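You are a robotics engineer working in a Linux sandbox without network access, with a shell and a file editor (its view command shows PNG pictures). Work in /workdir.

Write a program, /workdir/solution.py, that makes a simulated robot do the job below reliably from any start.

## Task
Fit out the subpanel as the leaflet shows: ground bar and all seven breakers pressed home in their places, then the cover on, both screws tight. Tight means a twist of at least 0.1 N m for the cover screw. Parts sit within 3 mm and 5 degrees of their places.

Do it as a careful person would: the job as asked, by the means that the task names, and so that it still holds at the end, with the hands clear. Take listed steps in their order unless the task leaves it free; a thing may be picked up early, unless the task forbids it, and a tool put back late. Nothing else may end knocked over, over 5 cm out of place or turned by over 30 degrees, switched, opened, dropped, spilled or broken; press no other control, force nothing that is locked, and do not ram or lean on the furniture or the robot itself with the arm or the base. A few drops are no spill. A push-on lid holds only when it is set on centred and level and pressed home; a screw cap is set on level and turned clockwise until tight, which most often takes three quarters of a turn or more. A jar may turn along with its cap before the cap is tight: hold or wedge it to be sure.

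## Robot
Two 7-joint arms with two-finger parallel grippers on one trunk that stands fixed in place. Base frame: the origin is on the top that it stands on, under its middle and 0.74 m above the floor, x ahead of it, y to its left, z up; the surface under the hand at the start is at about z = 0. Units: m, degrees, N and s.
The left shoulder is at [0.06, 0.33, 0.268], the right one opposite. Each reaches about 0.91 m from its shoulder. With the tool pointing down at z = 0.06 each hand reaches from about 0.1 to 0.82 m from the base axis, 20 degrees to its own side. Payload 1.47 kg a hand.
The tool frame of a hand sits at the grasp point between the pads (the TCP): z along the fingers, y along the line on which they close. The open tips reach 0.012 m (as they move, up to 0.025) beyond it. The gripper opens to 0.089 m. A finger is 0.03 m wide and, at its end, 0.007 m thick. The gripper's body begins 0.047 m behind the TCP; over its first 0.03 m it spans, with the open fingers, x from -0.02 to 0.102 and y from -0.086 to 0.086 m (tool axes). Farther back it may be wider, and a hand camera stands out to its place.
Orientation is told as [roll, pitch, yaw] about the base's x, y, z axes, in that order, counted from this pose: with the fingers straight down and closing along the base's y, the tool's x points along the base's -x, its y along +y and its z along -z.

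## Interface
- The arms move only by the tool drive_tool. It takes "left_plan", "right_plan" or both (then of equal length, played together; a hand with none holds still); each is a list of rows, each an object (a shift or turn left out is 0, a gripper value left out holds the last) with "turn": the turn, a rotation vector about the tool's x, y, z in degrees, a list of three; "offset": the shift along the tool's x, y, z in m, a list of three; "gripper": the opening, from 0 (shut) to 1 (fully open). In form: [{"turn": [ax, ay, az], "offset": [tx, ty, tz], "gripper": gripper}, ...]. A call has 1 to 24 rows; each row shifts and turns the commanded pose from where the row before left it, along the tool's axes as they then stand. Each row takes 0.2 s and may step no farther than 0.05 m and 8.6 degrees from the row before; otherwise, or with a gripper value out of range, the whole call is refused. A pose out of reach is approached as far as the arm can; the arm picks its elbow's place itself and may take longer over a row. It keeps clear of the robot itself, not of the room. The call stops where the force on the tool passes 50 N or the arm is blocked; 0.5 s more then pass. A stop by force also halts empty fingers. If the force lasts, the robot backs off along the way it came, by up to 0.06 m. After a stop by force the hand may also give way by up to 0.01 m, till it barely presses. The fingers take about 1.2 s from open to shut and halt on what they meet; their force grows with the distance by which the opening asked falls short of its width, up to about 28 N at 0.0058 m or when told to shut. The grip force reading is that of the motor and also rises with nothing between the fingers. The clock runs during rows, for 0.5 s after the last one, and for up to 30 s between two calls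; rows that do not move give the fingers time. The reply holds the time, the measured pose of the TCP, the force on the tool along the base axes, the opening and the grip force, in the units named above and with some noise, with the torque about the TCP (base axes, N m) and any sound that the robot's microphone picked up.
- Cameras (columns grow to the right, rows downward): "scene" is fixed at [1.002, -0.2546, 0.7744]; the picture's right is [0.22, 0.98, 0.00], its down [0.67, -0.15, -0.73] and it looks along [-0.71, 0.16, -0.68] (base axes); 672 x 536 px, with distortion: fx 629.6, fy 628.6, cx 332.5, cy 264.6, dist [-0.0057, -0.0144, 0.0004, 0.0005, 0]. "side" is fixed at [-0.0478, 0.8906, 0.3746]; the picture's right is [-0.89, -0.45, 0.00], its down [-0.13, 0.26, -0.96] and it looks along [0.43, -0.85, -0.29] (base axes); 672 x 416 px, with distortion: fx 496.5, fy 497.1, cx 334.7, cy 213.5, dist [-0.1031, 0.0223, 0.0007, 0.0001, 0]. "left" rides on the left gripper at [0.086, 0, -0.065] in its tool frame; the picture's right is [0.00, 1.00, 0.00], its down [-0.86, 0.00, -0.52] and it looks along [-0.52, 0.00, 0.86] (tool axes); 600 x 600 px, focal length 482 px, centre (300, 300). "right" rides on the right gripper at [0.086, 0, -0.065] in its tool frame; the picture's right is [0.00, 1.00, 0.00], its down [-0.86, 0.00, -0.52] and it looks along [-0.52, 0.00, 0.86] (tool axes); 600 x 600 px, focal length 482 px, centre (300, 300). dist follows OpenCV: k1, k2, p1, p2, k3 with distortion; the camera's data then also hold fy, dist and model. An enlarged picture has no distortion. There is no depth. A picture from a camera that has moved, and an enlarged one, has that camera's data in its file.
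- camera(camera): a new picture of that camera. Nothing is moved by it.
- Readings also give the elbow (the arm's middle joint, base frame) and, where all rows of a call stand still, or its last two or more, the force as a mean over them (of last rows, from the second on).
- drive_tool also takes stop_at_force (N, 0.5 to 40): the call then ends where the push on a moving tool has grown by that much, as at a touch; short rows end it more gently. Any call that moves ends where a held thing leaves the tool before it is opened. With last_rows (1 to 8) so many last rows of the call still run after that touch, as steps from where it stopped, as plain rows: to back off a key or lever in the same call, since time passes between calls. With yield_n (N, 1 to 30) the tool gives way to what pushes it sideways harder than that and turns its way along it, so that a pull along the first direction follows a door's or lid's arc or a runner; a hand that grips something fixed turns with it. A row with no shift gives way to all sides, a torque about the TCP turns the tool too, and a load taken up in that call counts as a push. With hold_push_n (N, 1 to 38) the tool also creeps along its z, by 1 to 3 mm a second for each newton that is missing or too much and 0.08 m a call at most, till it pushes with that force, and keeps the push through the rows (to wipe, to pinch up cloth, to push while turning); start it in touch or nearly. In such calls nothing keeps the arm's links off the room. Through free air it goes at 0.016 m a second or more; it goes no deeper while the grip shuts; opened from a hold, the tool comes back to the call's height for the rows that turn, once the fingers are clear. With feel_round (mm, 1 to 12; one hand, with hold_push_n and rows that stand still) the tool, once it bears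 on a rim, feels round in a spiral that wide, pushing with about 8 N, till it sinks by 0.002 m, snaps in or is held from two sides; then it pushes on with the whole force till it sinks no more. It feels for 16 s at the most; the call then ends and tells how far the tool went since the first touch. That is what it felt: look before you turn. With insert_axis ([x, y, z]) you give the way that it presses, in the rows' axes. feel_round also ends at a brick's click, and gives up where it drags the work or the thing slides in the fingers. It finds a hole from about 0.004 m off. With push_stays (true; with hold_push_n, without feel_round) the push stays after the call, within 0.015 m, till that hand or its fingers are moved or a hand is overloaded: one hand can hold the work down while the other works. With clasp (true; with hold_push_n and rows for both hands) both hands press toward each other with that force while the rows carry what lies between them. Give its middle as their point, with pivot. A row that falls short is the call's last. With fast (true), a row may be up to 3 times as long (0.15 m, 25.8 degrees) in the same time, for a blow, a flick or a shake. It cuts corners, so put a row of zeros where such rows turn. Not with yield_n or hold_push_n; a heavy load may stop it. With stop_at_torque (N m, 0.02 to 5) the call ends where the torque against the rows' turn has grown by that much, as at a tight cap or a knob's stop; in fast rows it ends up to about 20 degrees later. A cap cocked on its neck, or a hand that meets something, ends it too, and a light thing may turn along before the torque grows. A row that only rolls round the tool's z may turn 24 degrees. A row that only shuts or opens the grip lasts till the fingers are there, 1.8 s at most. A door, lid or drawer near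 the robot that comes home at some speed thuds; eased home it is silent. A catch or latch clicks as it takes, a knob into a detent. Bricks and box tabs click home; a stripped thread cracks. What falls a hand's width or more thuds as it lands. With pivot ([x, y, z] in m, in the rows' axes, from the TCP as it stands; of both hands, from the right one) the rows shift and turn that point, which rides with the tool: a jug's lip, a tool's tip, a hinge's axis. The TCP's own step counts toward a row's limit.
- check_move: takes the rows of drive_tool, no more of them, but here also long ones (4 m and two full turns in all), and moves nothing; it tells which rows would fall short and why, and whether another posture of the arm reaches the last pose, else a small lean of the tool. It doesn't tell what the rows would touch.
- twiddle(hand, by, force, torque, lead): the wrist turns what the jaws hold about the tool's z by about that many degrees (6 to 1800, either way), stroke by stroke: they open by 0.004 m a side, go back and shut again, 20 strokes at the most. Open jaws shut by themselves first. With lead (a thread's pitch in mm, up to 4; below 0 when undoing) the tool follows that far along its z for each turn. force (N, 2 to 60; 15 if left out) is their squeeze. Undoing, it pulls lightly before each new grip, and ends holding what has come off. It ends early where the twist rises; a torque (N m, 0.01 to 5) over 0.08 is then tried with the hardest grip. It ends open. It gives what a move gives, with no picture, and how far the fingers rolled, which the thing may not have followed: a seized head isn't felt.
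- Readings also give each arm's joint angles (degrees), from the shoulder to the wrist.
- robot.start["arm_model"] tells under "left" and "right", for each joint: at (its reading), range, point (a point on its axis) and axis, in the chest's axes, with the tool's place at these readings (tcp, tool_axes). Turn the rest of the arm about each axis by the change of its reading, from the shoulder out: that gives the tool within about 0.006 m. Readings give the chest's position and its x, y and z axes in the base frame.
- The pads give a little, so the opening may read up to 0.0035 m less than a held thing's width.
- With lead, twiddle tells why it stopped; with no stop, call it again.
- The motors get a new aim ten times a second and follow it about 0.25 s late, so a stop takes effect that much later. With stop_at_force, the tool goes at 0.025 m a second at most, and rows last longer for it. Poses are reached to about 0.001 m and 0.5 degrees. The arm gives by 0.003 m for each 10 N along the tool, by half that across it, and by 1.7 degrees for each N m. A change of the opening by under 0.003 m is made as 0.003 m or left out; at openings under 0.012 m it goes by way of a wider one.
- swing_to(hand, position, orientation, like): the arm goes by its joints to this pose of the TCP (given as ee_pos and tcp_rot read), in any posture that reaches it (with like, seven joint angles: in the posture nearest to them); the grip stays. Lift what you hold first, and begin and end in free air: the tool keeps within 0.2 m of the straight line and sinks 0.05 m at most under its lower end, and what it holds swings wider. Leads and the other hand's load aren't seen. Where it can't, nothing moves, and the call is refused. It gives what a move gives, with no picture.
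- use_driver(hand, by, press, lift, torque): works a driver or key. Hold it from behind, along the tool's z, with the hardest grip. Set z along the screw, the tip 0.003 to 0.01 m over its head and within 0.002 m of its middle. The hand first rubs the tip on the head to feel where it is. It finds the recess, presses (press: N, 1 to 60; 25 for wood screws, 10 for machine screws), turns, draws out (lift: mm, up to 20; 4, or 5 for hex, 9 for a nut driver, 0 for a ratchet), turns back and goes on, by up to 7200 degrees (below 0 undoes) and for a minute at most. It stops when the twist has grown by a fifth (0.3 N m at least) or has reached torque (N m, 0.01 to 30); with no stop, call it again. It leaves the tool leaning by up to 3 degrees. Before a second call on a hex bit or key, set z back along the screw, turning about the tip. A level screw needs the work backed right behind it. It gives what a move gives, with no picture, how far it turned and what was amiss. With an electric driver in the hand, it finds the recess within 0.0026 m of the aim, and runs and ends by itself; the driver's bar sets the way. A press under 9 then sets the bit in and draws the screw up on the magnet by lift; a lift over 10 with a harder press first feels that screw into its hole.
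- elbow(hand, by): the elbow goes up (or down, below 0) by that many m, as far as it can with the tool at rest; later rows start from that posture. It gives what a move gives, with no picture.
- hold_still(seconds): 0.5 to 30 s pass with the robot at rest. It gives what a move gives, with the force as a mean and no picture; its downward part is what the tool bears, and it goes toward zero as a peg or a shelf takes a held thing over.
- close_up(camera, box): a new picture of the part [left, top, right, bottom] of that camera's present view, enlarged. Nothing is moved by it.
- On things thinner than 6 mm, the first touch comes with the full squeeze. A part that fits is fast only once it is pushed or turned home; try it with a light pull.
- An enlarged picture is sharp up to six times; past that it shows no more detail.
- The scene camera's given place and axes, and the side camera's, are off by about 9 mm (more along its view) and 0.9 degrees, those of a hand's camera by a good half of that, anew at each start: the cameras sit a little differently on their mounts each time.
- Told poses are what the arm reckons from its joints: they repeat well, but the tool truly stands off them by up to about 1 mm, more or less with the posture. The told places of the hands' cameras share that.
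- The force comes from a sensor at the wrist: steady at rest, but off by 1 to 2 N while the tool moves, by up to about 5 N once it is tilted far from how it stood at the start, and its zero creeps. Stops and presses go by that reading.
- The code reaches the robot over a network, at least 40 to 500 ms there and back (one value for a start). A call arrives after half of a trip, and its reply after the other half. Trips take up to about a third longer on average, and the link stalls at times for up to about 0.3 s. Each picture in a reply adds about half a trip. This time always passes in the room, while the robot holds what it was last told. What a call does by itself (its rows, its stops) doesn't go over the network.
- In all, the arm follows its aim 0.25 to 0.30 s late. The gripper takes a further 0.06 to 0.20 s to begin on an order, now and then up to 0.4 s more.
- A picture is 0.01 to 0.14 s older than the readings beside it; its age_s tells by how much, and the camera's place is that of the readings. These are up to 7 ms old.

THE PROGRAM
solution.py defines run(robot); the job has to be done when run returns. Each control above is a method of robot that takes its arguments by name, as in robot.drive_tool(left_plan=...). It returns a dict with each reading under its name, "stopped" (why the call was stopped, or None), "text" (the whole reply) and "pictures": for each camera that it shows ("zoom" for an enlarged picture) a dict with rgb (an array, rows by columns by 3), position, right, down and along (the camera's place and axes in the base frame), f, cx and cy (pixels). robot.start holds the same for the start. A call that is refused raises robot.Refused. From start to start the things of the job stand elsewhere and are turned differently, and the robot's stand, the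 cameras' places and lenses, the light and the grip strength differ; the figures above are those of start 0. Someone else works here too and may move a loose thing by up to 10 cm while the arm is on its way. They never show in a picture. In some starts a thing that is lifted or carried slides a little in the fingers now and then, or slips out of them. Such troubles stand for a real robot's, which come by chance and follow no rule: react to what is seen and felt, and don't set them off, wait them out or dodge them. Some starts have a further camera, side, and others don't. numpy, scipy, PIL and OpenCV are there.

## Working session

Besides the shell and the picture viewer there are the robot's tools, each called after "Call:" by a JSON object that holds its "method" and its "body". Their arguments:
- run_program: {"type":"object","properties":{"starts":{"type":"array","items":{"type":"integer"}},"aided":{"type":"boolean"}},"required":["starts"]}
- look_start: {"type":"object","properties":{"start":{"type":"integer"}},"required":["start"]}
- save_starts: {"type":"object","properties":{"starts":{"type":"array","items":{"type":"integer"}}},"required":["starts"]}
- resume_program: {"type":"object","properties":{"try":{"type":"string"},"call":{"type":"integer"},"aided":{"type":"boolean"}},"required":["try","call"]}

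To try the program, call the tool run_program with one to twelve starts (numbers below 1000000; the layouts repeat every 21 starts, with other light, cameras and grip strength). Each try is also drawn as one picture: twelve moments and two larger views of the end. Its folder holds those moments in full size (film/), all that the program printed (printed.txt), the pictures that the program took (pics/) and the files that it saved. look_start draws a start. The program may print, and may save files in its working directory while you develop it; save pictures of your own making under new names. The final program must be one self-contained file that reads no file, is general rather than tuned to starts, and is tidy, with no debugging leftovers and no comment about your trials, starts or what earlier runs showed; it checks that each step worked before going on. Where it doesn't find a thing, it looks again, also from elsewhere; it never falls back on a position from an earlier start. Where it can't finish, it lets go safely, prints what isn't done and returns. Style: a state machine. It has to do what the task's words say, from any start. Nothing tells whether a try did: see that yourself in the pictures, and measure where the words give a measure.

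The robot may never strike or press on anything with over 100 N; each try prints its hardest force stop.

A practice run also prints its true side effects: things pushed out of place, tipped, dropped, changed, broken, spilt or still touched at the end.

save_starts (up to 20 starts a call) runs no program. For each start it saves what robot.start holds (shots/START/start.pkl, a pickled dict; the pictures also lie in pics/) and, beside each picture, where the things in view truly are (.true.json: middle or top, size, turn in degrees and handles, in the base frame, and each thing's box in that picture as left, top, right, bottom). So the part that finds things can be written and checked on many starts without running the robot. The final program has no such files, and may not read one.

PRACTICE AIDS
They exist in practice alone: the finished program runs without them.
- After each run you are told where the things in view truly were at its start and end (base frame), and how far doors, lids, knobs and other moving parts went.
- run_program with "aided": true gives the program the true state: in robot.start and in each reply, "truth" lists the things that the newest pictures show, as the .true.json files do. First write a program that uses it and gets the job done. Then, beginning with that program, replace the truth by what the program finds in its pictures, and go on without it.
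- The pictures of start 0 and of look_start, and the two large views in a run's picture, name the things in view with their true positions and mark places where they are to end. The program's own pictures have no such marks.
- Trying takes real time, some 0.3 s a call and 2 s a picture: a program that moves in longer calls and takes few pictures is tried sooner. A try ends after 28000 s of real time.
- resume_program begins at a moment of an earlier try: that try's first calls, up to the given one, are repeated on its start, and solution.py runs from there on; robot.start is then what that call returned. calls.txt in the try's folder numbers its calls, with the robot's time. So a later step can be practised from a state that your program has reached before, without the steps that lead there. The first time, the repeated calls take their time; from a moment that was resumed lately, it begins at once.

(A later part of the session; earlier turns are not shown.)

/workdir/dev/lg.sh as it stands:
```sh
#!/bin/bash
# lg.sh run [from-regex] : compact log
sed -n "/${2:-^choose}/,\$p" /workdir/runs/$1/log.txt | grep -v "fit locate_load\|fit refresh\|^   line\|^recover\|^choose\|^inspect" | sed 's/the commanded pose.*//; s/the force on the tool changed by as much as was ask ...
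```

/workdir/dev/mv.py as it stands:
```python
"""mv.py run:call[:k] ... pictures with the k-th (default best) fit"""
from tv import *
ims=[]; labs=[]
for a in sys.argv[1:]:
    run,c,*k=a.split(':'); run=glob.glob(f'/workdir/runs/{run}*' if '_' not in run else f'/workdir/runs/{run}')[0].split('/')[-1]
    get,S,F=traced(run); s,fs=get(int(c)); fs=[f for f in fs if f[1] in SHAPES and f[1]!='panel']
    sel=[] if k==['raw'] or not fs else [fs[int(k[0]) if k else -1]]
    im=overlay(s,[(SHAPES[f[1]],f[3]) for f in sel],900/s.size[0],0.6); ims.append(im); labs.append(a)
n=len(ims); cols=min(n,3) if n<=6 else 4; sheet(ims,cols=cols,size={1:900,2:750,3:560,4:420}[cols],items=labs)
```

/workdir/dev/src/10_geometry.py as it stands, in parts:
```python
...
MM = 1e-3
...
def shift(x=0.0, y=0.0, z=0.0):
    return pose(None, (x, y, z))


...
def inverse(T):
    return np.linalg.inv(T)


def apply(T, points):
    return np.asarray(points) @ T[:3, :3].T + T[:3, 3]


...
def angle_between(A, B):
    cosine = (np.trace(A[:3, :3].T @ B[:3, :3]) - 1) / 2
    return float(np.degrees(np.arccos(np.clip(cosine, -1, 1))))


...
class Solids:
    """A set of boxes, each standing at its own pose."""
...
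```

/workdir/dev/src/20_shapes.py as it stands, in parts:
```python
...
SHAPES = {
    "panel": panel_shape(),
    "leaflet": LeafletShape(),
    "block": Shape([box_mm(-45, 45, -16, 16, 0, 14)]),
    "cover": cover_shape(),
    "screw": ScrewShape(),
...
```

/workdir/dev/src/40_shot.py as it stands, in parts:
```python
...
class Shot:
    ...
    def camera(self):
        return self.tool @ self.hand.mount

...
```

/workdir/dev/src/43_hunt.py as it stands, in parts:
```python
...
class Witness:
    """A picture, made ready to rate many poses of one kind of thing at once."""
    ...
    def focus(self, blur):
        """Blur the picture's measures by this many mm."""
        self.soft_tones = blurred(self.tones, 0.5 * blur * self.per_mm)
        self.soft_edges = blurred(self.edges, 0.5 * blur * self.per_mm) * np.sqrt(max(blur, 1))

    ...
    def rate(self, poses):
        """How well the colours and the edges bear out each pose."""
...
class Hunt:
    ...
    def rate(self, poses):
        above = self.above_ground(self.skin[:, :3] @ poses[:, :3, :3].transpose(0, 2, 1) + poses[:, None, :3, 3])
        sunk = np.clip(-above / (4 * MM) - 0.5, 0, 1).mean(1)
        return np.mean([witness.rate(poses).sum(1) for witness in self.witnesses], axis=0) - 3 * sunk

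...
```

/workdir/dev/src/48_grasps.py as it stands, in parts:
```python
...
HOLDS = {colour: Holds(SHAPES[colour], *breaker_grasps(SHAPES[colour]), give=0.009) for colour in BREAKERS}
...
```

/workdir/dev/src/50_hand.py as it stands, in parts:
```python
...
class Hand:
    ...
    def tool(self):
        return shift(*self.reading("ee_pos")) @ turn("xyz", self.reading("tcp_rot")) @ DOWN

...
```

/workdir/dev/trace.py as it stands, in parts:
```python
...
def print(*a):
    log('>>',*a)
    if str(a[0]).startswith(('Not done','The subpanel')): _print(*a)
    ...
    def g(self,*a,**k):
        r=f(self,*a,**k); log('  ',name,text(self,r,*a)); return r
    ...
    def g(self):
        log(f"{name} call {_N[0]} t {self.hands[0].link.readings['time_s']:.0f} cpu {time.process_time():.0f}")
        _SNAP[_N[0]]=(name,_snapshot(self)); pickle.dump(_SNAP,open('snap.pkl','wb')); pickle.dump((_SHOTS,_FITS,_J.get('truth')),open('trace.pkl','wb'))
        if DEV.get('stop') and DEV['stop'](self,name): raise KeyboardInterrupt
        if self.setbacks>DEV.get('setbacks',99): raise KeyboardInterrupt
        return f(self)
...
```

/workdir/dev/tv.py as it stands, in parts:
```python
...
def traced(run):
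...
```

View /workdir/v/a.png

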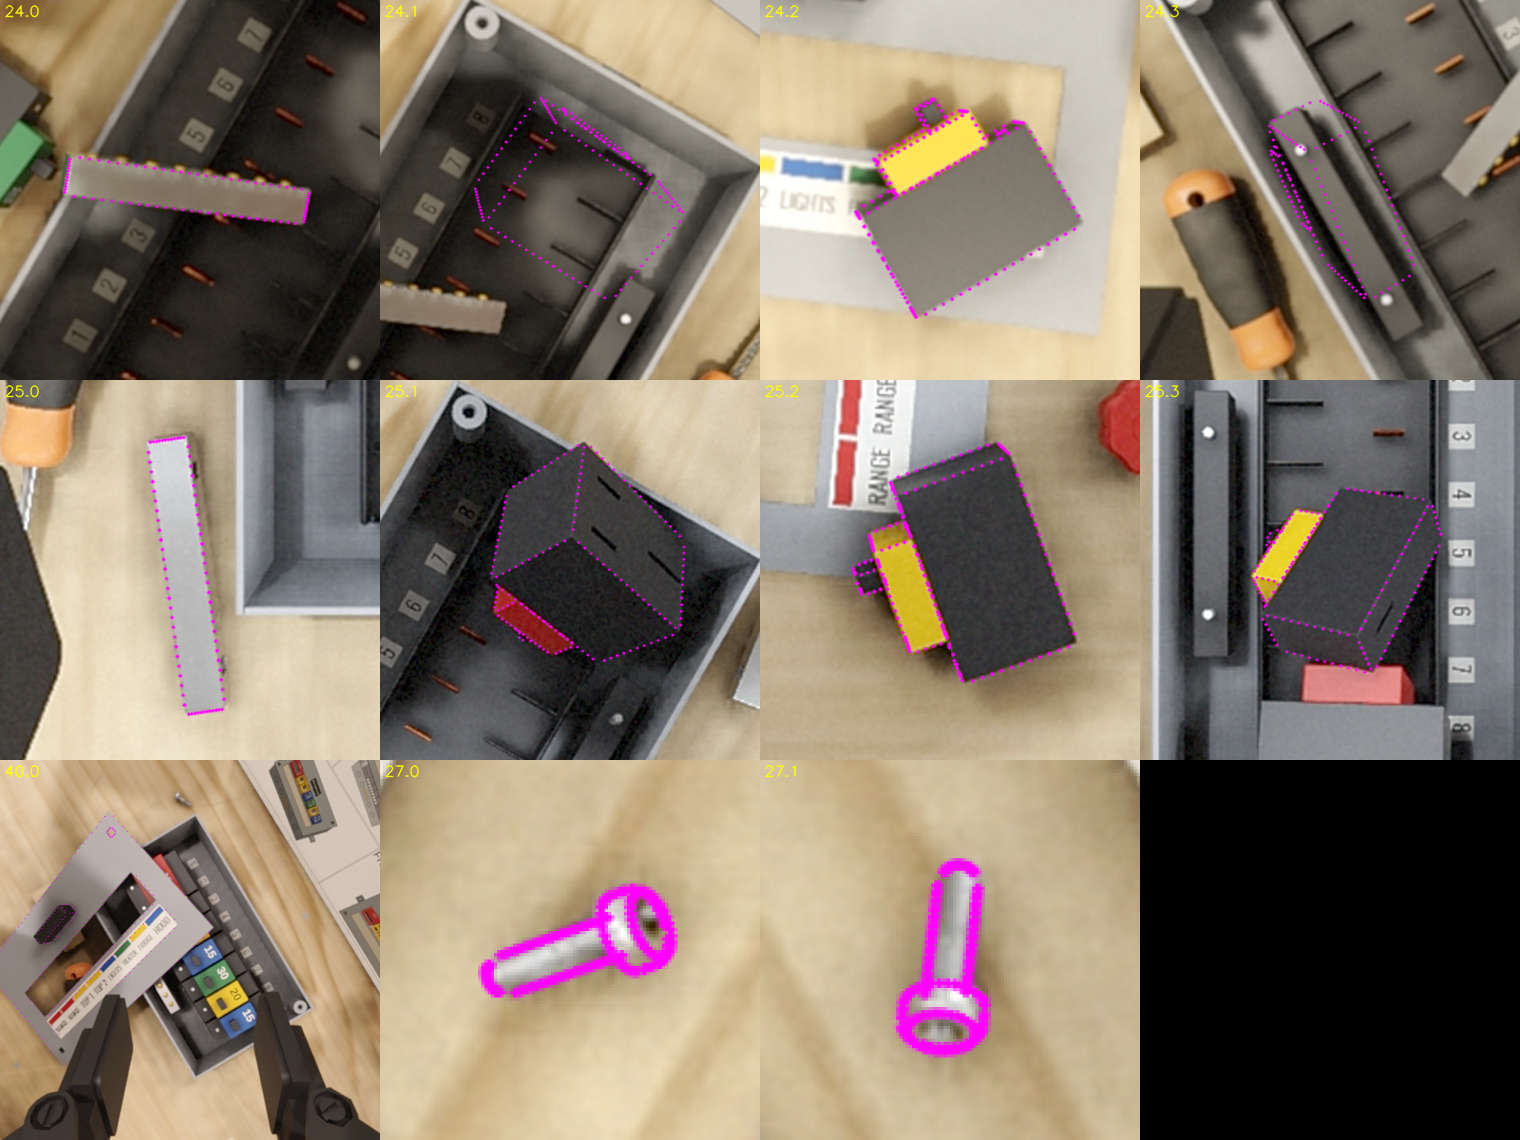

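```bash
cd /workdir/dev; dev=1; sed -n '686,700p' ../runs/026_start1/log.txt | cut -c1-170; python mv.py 026_start4:646:raw 026_start4:659:raw 026_start1:$(grep "fit locate_load" ../runs/026_start1/log.txt | sed -n '/screw/p' | sed -n 's/.*pic\([0-9]*\).*/\1/p' | uniq | sed -n 7p):raw 026_start20:$(grep "fit check screw" ../runs/026_start20/log.txt | sed -n 's/.*pic\([0-9]*\).*/\1/p' | head -1):raw;  grep "fit locate_load" ../runs/026_start1/log.txt | grep screw | cut -c1-90 | tail -32
```

```text
   fit locate_load screw pic589 share 0.55 d[-1.7 -0.1 -0.5] a6.2
   fit locate_load screw pic589 share 0.43 d[-1.6 -1.7  0.1] a4.4
   fit locate_load screw pic589 share 0.79 d[-2.5  0.1 -1.2] a9.5
   fit locate_load screw pic589 share 0.70 d[ 0.7  0.1 -1. ] a10.0
   locate_load left by left d[ 4.8 -0.3 -3.7] a10.5 trust 0.0
   fit panel_in panel+ pic589 share 0.80 d[0.5 0.2 0.2] a0.0
   line left left [-0.5  0.4 -0.8] a0.5
   line left left [0.6 0.1 1.4] a0.3
   line left left [ 0.9  0.3 -1. ] a0.3
   feel left left [ 0.9  0.3 -1. ] a0.3 F[-0.2 -0.8  0.1]
seat_screw call 592 t 1102 cpu 82
   fit locate_load screw pic593 share 0.77 d[ 0.2 -0.   0.5] a0.2
   locate_load left by left d[ 0.3  0.  -0.4] a0.2 trust 0.0
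>> Setback: the screw has shifted in the left hand.
recover call 593 t 1102 cpu 82
   fit locate_load screw pic507 share 0.80 d[2.3 5.2 2. ] a12.7
   fit locate_load screw pic507 share 0.63 d[2.4 2.6 2.7] a4.2
   fit locate_load screw pic507 share 0.75 d[4.2 2.5 5. ] a0.8
   fit locate_load screw pic507 share 0.76 d[0.6 1.  0.3] a1.7
   fit locate_load screw pic507 share 0.42 d[2.8 2.6 2.8] a4.9
   fit locate_load screw pic507 share 0.81 d[1.9 0.5 2.3] a0.3
   fit locate_load screw pic507 share 0.65 d[-1.4  1.  -2.2] a8.5
   fit locate_load screw pic527 share 0.81 d[-1.   0.1 -0.4] a0.6
   fit locate_load screw pic529 share 0.73 d[-0.3  0.3 -0.4] a0.6
   fit locate_load screw pic529 share 0.74 d[-0.6  0.5 -0.7] a0.5
   fit locate_load screw pic529 share 0.48 d[ 1.4 -1.2 -2.4] a9.0
   fit locate_load screw pic529 share 0.56 d[ 0.5 -0.8 -0. ] a5.0
   fit locate_load screw pic529 share 0.62 d[ 4.3 -4.7  4.3] a10.3
   fit locate_load screw pic529 share 0.64 d[ 3.1 -3.4  3.7] a12.2
   fit locate_load screw pic529 share 0.51 d[ 0.3 -0.2  1.7] a1.9
   fit locate_load screw pic529 share 0.76 d[-1.6  1.6 -0.7] a10.1
   fit locate_load screw pic529 share 0.73 d[ 0.5 -0.5 -0.9] a9.4
   fit locate_load screw pic533 share 0.78 d[ 0.   0.  -0.1] a0.3
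   fit locate_load screw pic561 share 0.76 d[-0.7  0.  -0.4] a0.9
   fit locate_load screw pic566 share 0.82 d[0.5 0.3 0.2] a0.9
   fit locate_load screw pic586 share 0.89 d[ 0.1 -0.8  0.1] a0.2
   fit locate_load screw pic589 share 0.69 d[-0.4  0.1 -0.4] a0.8
   fit locate_load screw pic589 share 0.76 d[-0.9  0.1 -1. ] a0.7
   fit locate_load screw pic589 share 0.70 d[-0.3 -0.   2.7] a8.9
   fit locate_load screw pic589 share 0.84 d[-0.2  0.3  3.7] a10.5
   fit locate_load screw pic589 share 0.63 d[ 0.9 -0.1  0.1] a4.1
   fit locate_load screw pic589 share 0.55 d[-1.7 -0.1 -0.5] a6.2
   fit locate_load screw pic589 share 0.43 d[-1.6 -1.7  0.1] a4.4
   fit locate_load screw pic589 share 0.79 d[-2.5  0.1 -1.2] a9.5
   fit locate_load screw pic589 share 0.70 d[ 0.7  0.1 -1. ] a10.0
   fit locate_load screw pic593 share 0.77 d[ 0.2 -0.   0.5] a0.2
   fit locate_load screw pic595 share 0.83 d[0.1 0.1 0.3] a0.4
```

View /workdir/v/a.png

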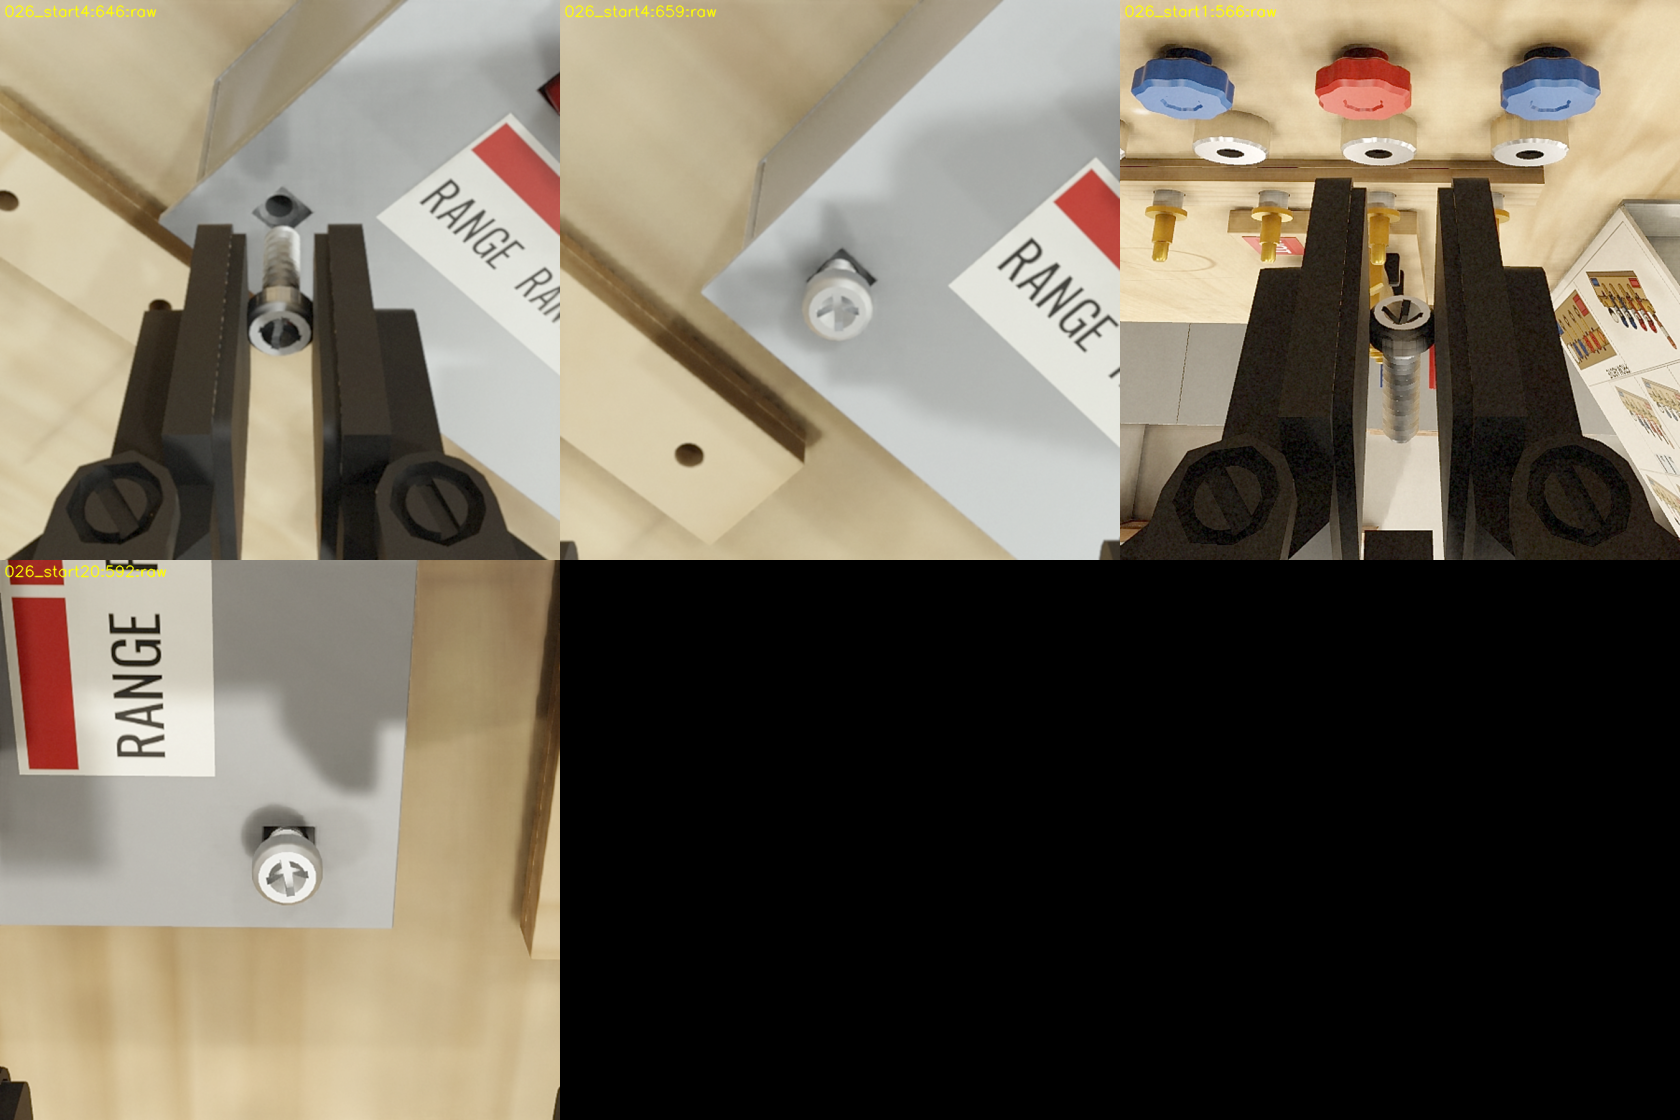

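```bash
cd /workdir/dev; python cr.py 026_start1:586 026_start1:589:0 026_start1:589:3 026_start1:593 026_start1:595 026_start1:529:7; sed -n '660,684p' ../runs/026_start1/log.txt | grep -v "fit locate" | cut -c1-170
```

```text
   locate_load left by left d[ 0.2  0.5 -0.3] a0.9 trust 0.0
   locate_load left by right d[-0.  0.  0.] a0.0 trust 0.0
   line right left [ 0.4  0.5 -0.4] a0.4
   line right left [-0.1  0.   0.4] a0.3
   feel right left [-0.1  0.   0.4] a0.3 F[0.1 0.1 0.4]
   close_on right screw 4.8/5.2 at [ 403.5 -122.3  141.6] lean 44 G [  0.    0.  -14.7] r[0. 0. 0.] F[-0.7  0.2  0.4]
   line left left [ 0.1 -0.7 -0.5] a0.3
regrip call 572 t 1064 cpu 81
   locate_load right by right d[-0. -0. -0.] a0.0 trust 0.0
   locate_load right by right d[-0.  0.  0.] a0.0 trust 0.0
   locate_load right by left d[ 0.  0. -0.] a0.0 trust 0.0
   line left left [ 0.2 -0.2 -0.6] a0.3
   line left left [ 0.  -0.2 -0.5] a0.2
   feel left left [ 0.  -0.2 -0.5] a0.2 F[ 0.7 -0.6 -0.4]
   close_on left screw 10.3/10.5 at [396.9 -44.7 266.8] lean 108 G [ 0.  0. 40.] r[180.   0. 180.] F[ 0.6 -1.  -0.5]
   line right left [0.2 1.2 0.1] a0.1
regrip call 585 t 1089 cpu 82
   locate_load left by left d[-0.1  0.1  0.8] a0.2 trust 0.0
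carry call 586 t 1089 cpu 82
```

View /workdir/v/a.png

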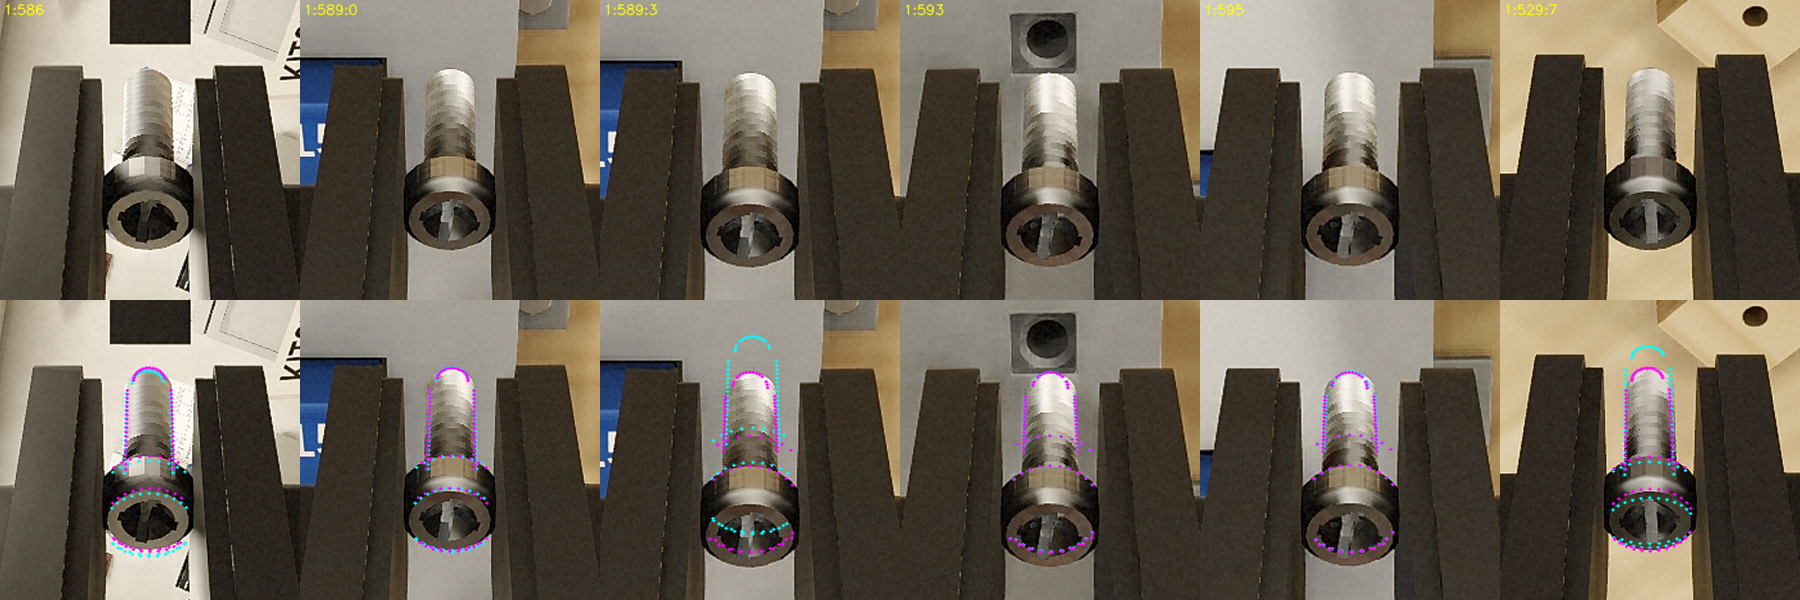

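```bash
cd /workdir/dev; cat > s5.py <<'E'
from tv import *
for r in ('026_start1','026_start4','026_start20','026_start27'):
    get,S,F=traced(r); done=set(); ref=None
    for c,k,T,T2,who in F:
        if k!='screw' or who!='locate_load' or c in done: continue
        done.add(c); s,_=get(c); sh=SHAPES['screw']; mid=apply(T,sh.middle)
        G=inverse(T)@s.tool; fin=abs(G[2,2])>.9
        if fin: T=s.tool@inverse(min((g.G for g in HOLDS['screw'].final),key=lambda g:angle_between(g,G))); mid=apply(T,sh.middle)
        w=Witness('screw',s,mid,Solids()); w.focus(.4); w.depth[:]=9
        ray=mid-s.camera[:3,3]; d=np.cross(s.tool[:3,1],ray); d/=np.linalg.norm(d); xs=np.arange(-7,7.1,.2)
        sc=np.array([w.rate(np.array([shift(*(d*x+s.tool[:3,1]*y)*MM)@T for x in xs]))[:,1] for y in np.arange(-1,1.1,.25)]).max(0)
        pk=[i for i in range(1,len(xs)-1) if sc[i]>=sc[i-1] and sc[i]>sc[i+1]]; pk=sorted(pk,key=lambda i:-sc[i])[:3]
        print(r[9:],c,'final' if fin else 'pick ',' '.join(f'{xs[i]:+.1f}:{sc[i]:.2f}' for i in pk),'min',sc.min().round(2))
E
python s5.py
```

```text
1 501 pick  +0.2:0.73 -1.2:0.55 -3.8:0.40 min 0.15
1 507 pick  -0.2:0.66 +2.4:0.39 -3.8:0.38 min 0.18
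1 527 final -0.8:0.62 -3.0:0.37 -5.0:0.30 min 0.16
1 529 final -0.8:0.65 +0.4:0.39 +0.8:0.39 min 0.06
1 533 final -0.8:0.64 +5.4:0.35 -2.6:0.33 min 0.1
1 561 pick  -0.4:0.66 +4.6:0.34 -6.6:0.32 min 0.17
1 566 pick  -0.2:0.61 +1.4:0.33 +4.0:0.26 min 0.12
1 586 final +0.4:0.64 -3.2:0.31 -4.4:0.31 min 0.12
1 589 final +0.4:0.63 -1.4:0.33 -4.0:0.30 min 0.16
1 593 final +0.4:0.63 +6.6:0.45 +1.8:0.36 min 0.15
1 595 final +0.4:0.59 -4.4:0.32 +6.6:0.30 min 0.14
4 617 pick  +0.4:0.53 -4.4:0.36 +3.0:0.33 min 0.1
4 623 pick  -0.2:0.64 +2.6:0.38 -3.8:0.37 min 0.12
4 639 final +0.6:0.68 -1.8:0.38 -5.0:0.37 min 0.17
4 642 final +0.8:0.58 -4.2:0.37 -6.0:0.28 min 0.17
4 646 final +0.6:0.56 +1.8:0.41 -4.2:0.36 min 0.11
20 541 pick  +0.4:0.61 +2.8:0.46 -4.0:0.42 min 0.07
20 547 pick  +0.0:0.67 -4.0:0.47 -2.8:0.37 min 0.18
20 568 final -1.4:0.64 -5.2:0.30 -3.0:0.28 min 0.1
20 570 final -1.6:0.55 +0.0:0.41 -5.2:0.38 min 0.1
20 574 final -1.6:0.54 +0.0:0.41 -5.2:0.38 min 0.14
```

```bash
cd /workdir; grep -h REFUSED runs/026*/log.txt | cut -c1-520 | awk '!s[$6$7$8$9]++' | head -8; dev/lg.sh 026_start27 | head -40; dev/lg.sh 026_start40 | head -22
```

```text
   REFUSED 151 swing_to {'hand': 'left', 'position': [0.377, 0.102, 0.263], 'orientation': [23.722, 1.762, 175.154], 'like': [4.419, -25.684, 17.733, 138.585, 34.339, 61.843, 0.327]} swing_to was refused: it found no way there; nothing moved [3.1, 8.4, 3.1, 158.4, 90.4, 104.7, 113.4] [56.8, -52.8, -18.3, 160.9, 25.9, 39.5, -48.5]
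   REFUSED 153 swing_to {'hand': 'left', 'position': [0.372, 0.267, 0.208], 'orientation': [22.782, 32.51, 164.504], 'like': [-15.631, -46.2, 8.22, 166.273, 53.402, 52.833, -62.5]} swing_to was refused: it found no way there; nothing moved [3.1, 8.4, 3.1, 158.4, 90.4, 104.7, 113.4] [-41.1, -29.0, -1.1, 122.3, -0.3, 86.9, -2.0]
   REFUSED 155 swing_to {'hand': 'left', 'position': [0.345, 0.421, 0.167], 'orientation': [0.08, -0.161, 89.945], 'like': [-17.477, -30.057, 0.005, 155.34, -0.214, 54.749, -107.43]} swing_to was refused: it found no way there; nothing moved [0.5, -16.1, -8.2, 138.9, 86.1, 69.1, 81.9] [-41.1, -29.0, -1.1, 122.3, -0.4, 86.9, -2.0]
   REFUSED 161 swing_to {'hand': 'left', 'position': [0.345, 0.42, 0.167], 'orientation': [0.215, -0.209, 90.106], 'like': [-17.386, -29.963, -0.004, 155.226, -0.324, 54.885, -107.123]} swing_to was refused: it found no way there; nothing moved [-13.2, -39.5, -25.8, 150.7, 66.1, 75.0, 21.7] [-41.1, -29.0, -1.1, 122.3, -0.4, 86.9, -2.0]
   REFUSED 240 swing_to {'hand': 'left', 'position': [0.354, 0.385, 0.19], 'orientation': [46.64, -5.228, -158.097], 'like': [-21.851, -19.636, -18.302, 149.808, 38.762, 73.366, -33.746]} swing_to was refused: it found no way there; nothing moved [-14.9, 11.5, 1.7, 155.9, 67.6, 116.4, 132.6] [73.9, -36.6, -21.1, 147.0, 28.0, 37.1, -19.7]
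   REFUSED 679 swing_to {'hand': 'left', 'position': [0.169, 0.335, 0.09], 'orientation': [-0.0, 30.0, 56.156], 'like': [9.896, -59.184, -52.948, 175.531, -24.175, 78.447, -127.315]} swing_to was refused: it found no way there; nothing moved [11.3, -54.3, -47.5, 156.7, -27.5, 87.6, -71.0] [25.9, -30.6, -2.9, 159.7, 93.5, 61.0, -27.3]
   REFUSED 199 swing_to {'hand': 'left', 'position': [0.344, 0.178, 0.227], 'orientation': [-0.568, -0.416, 89.638], 'like': [28.628, -29.277, 0.013, 144.445, -0.696, 64.532, -61.45]} swing_to was refused: it found no way there; nothing moved [21.6, 11.8, 5.1, 132.7, 63.4, 79.0, 144.1] [32.7, -46.5, 3.3, 164.5, 35.9, 49.3, -36.7]
pick call 34 t 78
   fit pick bar pic37 share 0.96 d[-0.2 -0.   0. ] a0.1
   feel left left [-0.4  0.3  0.1] a0.5 F[-0.5  0.2  0.1]
>> Setback: the left hand has missed the ground bar and closed to 8 mm.
   take_stock bar [[437.0, 618.0, 6.0, 1.0]]
>> Setback: the ground bar is not where it was seen.
pick call 47 t 96
   fit pick bar pic50 share 0.98 d[-0.8  0.3 -0. ] a0.0
   feel left left [-0.5 -0.6 -0.1] a0.4 F[ 0.1 -0.3  0.4]
   close_on left bar 16.0/16.0 at [472.7 606.5  26.8] lean 0 G [ 20.8 -38.    8. ] r[-90.   0.  90.] F[-0.6 -0.6  0.8]
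regrip call 55 t 108
   locate_load left by left d[-0.3 -0.1  0.2] a0.4 trust 1.0
   locate_load left by left d[ 0.1 -0.1  0. ] a0.2 trust 1.0
   feel right left [-0.6  0.1 -0.3] a0.1 F[-1.  -0.5 -0.5]
   close_on right bar 12.0/12.0 at [293.5 -30.1 253.2] lean 69 G [  0.  38. -11.] r[ 0.  0. 90.] F[-0.8 -0.7 -0.5]
regrip call 67 t 127
   locate_load right by left d[-1.3 -0.1  1.1] a0.8 trust 1.0
   [74]  left {'stop_at_force': 12.0} ["stopped in row 1 (left hand): force; 
>> Setback: the left hand was stopped: stopped in row 1 (left hand): force; 
regrip call 75 t 139
   locate_load right by left d[ 0.4  0.4 -1. ] a1.1 trust 1.0
   feel left left [-0.4 -0.1 -0.5] a0.2 F[-0.3  0.  -0.8]
   close_on left bar 12.0/12.0 at [364.2  21.6 194.7] lean 96 G [ 0.   0.  33.5] r[180.   0.  90.] F[-0.9  0.3 -0.2]
regrip call 86 t 157
   locate_load left by left d[-0.4 -0.2  0.1] a0.8 trust 1.0
carry call 87 t 157
   locate_load left by left d[ 0.6  0.  -0.7] a0.2 trust 1.0
   fit panel_in panel pic89 share 1.00 d[ 0.3 -0.5  0.1] a0.0
   feel left left [-0.2 -0.4  0.2] a0.2 F[-0.6  0.3  0.6]
seat_bar call 92 t 166
   locate_load left by left d[ 0.1 -0.  -0.2] a0.1 trust 1.0
   fit panel_in panel pic93 share 0.68 d[-0.2  0.  -0.1] a0.0
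   [96]  left {'stop_at_force': 5.0} ["stopped in row 6 (left hand): force; 
   feel left left [ 0.2  0.6 -1.7] a0.4 F[-1.1  0.1  0.9]
   locate_load left by left d[-0.5  0.6 -0.1] a0.3 trust 1.0
   fit panel_in panel pic97 share 0.78 d[ 0.   0.  -0.2] a0.0
check call 99 t 173
   fit panel_in panel pic102 share 0.92 d[ 0.  -0.2  0.1] a0.1
   fit check bar pic102 share 1.00 d[-0.2 -0.1  1.3] a0.2
press_home call 102 t 176
pick call 50 t 122
   fit pick bar pic55 share 0.97 d[-0.  -0.7  0. ] a0.2
   [57]  left {'stop_at_force': 4.0} ["stopped in row 15 (left hand): force; 
   feel left left [  0.8  -0.1 -10.4] a0.4 F[-0.4 -1.   1.5]
>> Setback: something is in the way of the left hand.
   take_stock bar [[496.0, 445.0, 6.0, 1.0]]
>> Setback: the ground bar is not where it was seen.
pick call 62 t 145
   fit pick bar pic65 share 1.00 d[0.2 0.2 0. ] a0.1
   feel left left [ 0.6 -0.7  0.4] a0.2 F[ 0.   0.3 -0.3]
   close_on left bar 16.0/16.0 at [490.4 408.6  26.3] lean 0 G [-20.8  38.    8. ] r[90.  0. 90.] F[ 0.3  0.  -0.1]
regrip call 70 t 159
   locate_load left by left d[-0.2 -0.1 -0.6] a0.4 trust 1.0
   locate_load left by left d[0.1 0.3 2.3] a2.1 trust 0.7
   locate_load left by right d[ 0.2 -0.8 -1.7] a1.3 trust 1.0
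   feel right left [-0.3  0.2  0.1] a0.2 F[ 0.9 -0.2  0.2]
   close_on right bar 12.0/12.0 at [ 366.  -110.3  173.1] lean 44 G [ 0.   0.  33.5] r[180.   0.  90.] F[0.9 0.3 0.2]
regrip call 84 t 184
   locate_load right by right d[-0.2  0.1  0.1] a0.6 trust 1.0
carry call 85 t 184
   locate_load right by right d[ 0.3  0.2 -0.3] a0.4 trust 1.0
   fit panel_in panel pic88 share 0.91 d[0.3 0.2 0.3] a0.1
```

```bash
cd /workdir; grep -h "stop_at_force': 12" runs/02*/log.txt | cut -c1-400 | head; grep -n -A2 -B8 "\[74\]" runs/026_start27/log.txt | cut -c1-200; sed -n '70,76p' runs/026_start27/calls.txt | cut -c1-400; grep -rh "check_move" runs/*/printed.txt dev/*.py | head -5
```

```text
   [74] drive_tool left {'stop_at_force': 12.0} ["stopped in row 1 (left hand): the force on the tool changed by as much as was asked; the commanded pose now lies on the row's line, as far along as the tool got"] F [1.6, 1.1, 2.9] z 0.1677 o 0.0256
60-   line right left [ 1.2 -0.5 -0.1] a0.1
61-   line right left [-0.6  0.1 -0.3] a0.1
62-   feel right left [-0.6  0.1 -0.3] a0.1 F[-1.  -0.5 -0.5]
63-   close_on right bar 12.0/12.0 at [293.5 -30.1 253.2] lean 69 G [  0.  38. -11.] r[ 0.  0. 90.] F[-0.8 -0.7 -0.5]
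64-   line left left [-0.1 -0.3  0.8] a0.1
65-regrip call 67 t 127 cpu 27
66-   fit locate_load bar pic73 share 0.88 d[-0.6  0.9 -1.4] a0.8
67-   locate_load right by left d[-1.3 -0.1  1.1] a0.8 trust 1.0
68:   [74] drive_tool left {'stop_at_force': 12.0} ["stopped in row 1 (left hand): the force on the tool changed by as much as was asked; the commanded pose now lies on the row's line, as far along as
69-   line left left [-4.7  0.3 -3.6] a0.6
70->> Setback: the left hand was stopped: stopped in row 1 (left hand): the force on the tool changed by as much as was asked; the commanded pose now lies on the row's line, as far along as the tool g
70 133.5 s swing_to
71 134.9 s swing_to
72 136.6 s swing_to
73 136.7 s camera
74 137.9 s drive_tool
75 138.7 s drive_tool
76 140.2 s drive_tool
        r=link.call('check_move',left_plan=rows); print(z,r['text'][:600])
```

```bash
cd /workdir; grep -l "check_move" dev/*.py runs/*/solution.py; for f in $(grep -l check_move runs/*/solution.py); do head -c 1500 $(dirname $f)/printed.txt; done
```

```text
dev/t_reach.py
runs/003_start0/solution.py
runs/020_start3/solution.py
3.13.15 (main, Aug  5 2026, 12:25:43) [GCC 15.3.0] /workdir/runs/003_start0 ['Refused', 'start']
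[{'name': 'steel cover', 'centre': [0.38, -0.362, 0.011], 'size': [0.278, 0.172, 0.022], 'yaw': -92.0, 'tilt': 0, 'foot_top_z': [0.0, 0.022]}, {'name': 'red double breaker', 'centre': [0.446, 0.112, 0.027], 'size': [0.053, 0.074, 0.07], 'yaw': -174.0, 'tilt': 90, 'foot_top_z': [0.0, 0.053]}, {'name': 'yellow breaker', 'centre': [0.346, 0.17, 0.013], 'size': [0.025, 0.074, 0.07], 'yaw': -94.0, 'tilt': 90, 'foot_top_z': [0.0, 0.025]}, {'name': 'yellow breaker', 'centre': [0.121, 0.165, 0.013], 'size': [0.025, 0.074, 0.07], 'yaw': 101.0, 'tilt': 90, 'foot_top_z': [0.0, 0.025]}, {'name': 'blue breaker', 'centre': [0.097, -0.103, 0.013], 'size': [0.025, 0.074, 0.07], 'yaw': 48.0, 'tilt': 90, 'foot_top_z': [0.0, 0.025]}, {'name': 'green breaker', 'centre': [0.222, 0.183, 0.013], 'size': [0.025, 0.074, 0.07], 'yaw': -159.0, 'tilt': 90, 'foot_top_z': [0.0, 0.025]}, {'name': 'yellow breaker', 'centre': [0.221, 0.288, 0.035], 'size': [0.025, 0.074, 0.07], 'yaw': -74.0, 'tilt': 0, 'foot_top_z': [0.0, 0.07]}, {'name': 'blue breaker', 'centre': [0.213, 0.381, 0.013], 'size': [0.025, 0.074, 0.07], 'yaw': -139.0, 'tilt': 90, 'foot_top_z': [0.0, 0.025]}, {'name': 'ground bar', 'centre': [0.342, 0.304, 0.006], 'size': [0.11, 0.012, 0.016], 'yaw': 69.0, 'tilt': 90, 'foot_top_z': [0.0, 0.012]}, {'name': 'cover screw', 'centre': [0.475, 0.036, 0.004], 'size': [0.011, 0.011, 0.024], 'yaw': -5.0, 'tilt0.03 left hand would fall short: row 10, 11, 12, 13, 14, 15 (row 10: joint 4 at its end (1 is at the shoulder); short by 0.01 m and 0.0 degrees; no clear posture reaches the last pose from here)
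0.067 left hand would fall short: row 12, 13, 14, 15 (row 12: joint 2, 4 at its end (1 is at the shoulder); short by 0.011 m and 0.0 degrees; no clear posture reaches the last pose from here)
0.15 left hand would fall short: row 13, 14, 15 (row 13: the arm would meet the robot's body; short by 0.013 m and 0.0 degrees; no clear posture reaches the last pose from here)
0.3 None [0.3  0.33 0.12] [  1. -40.  -2. 170.  -1.  50. -89.]
0.26 None [0.26 0.33 0.12] [  1. -55.  -2. 176.  -2.  58. -89.]
0.22 None [0.22 0.33 0.12] [ 17. -77. -24. 181. -23.  75. -72.]
0.19 None [0.22 0.33 0.12] [ 22. -80. -29. 181. -29.  79. -68.]
```

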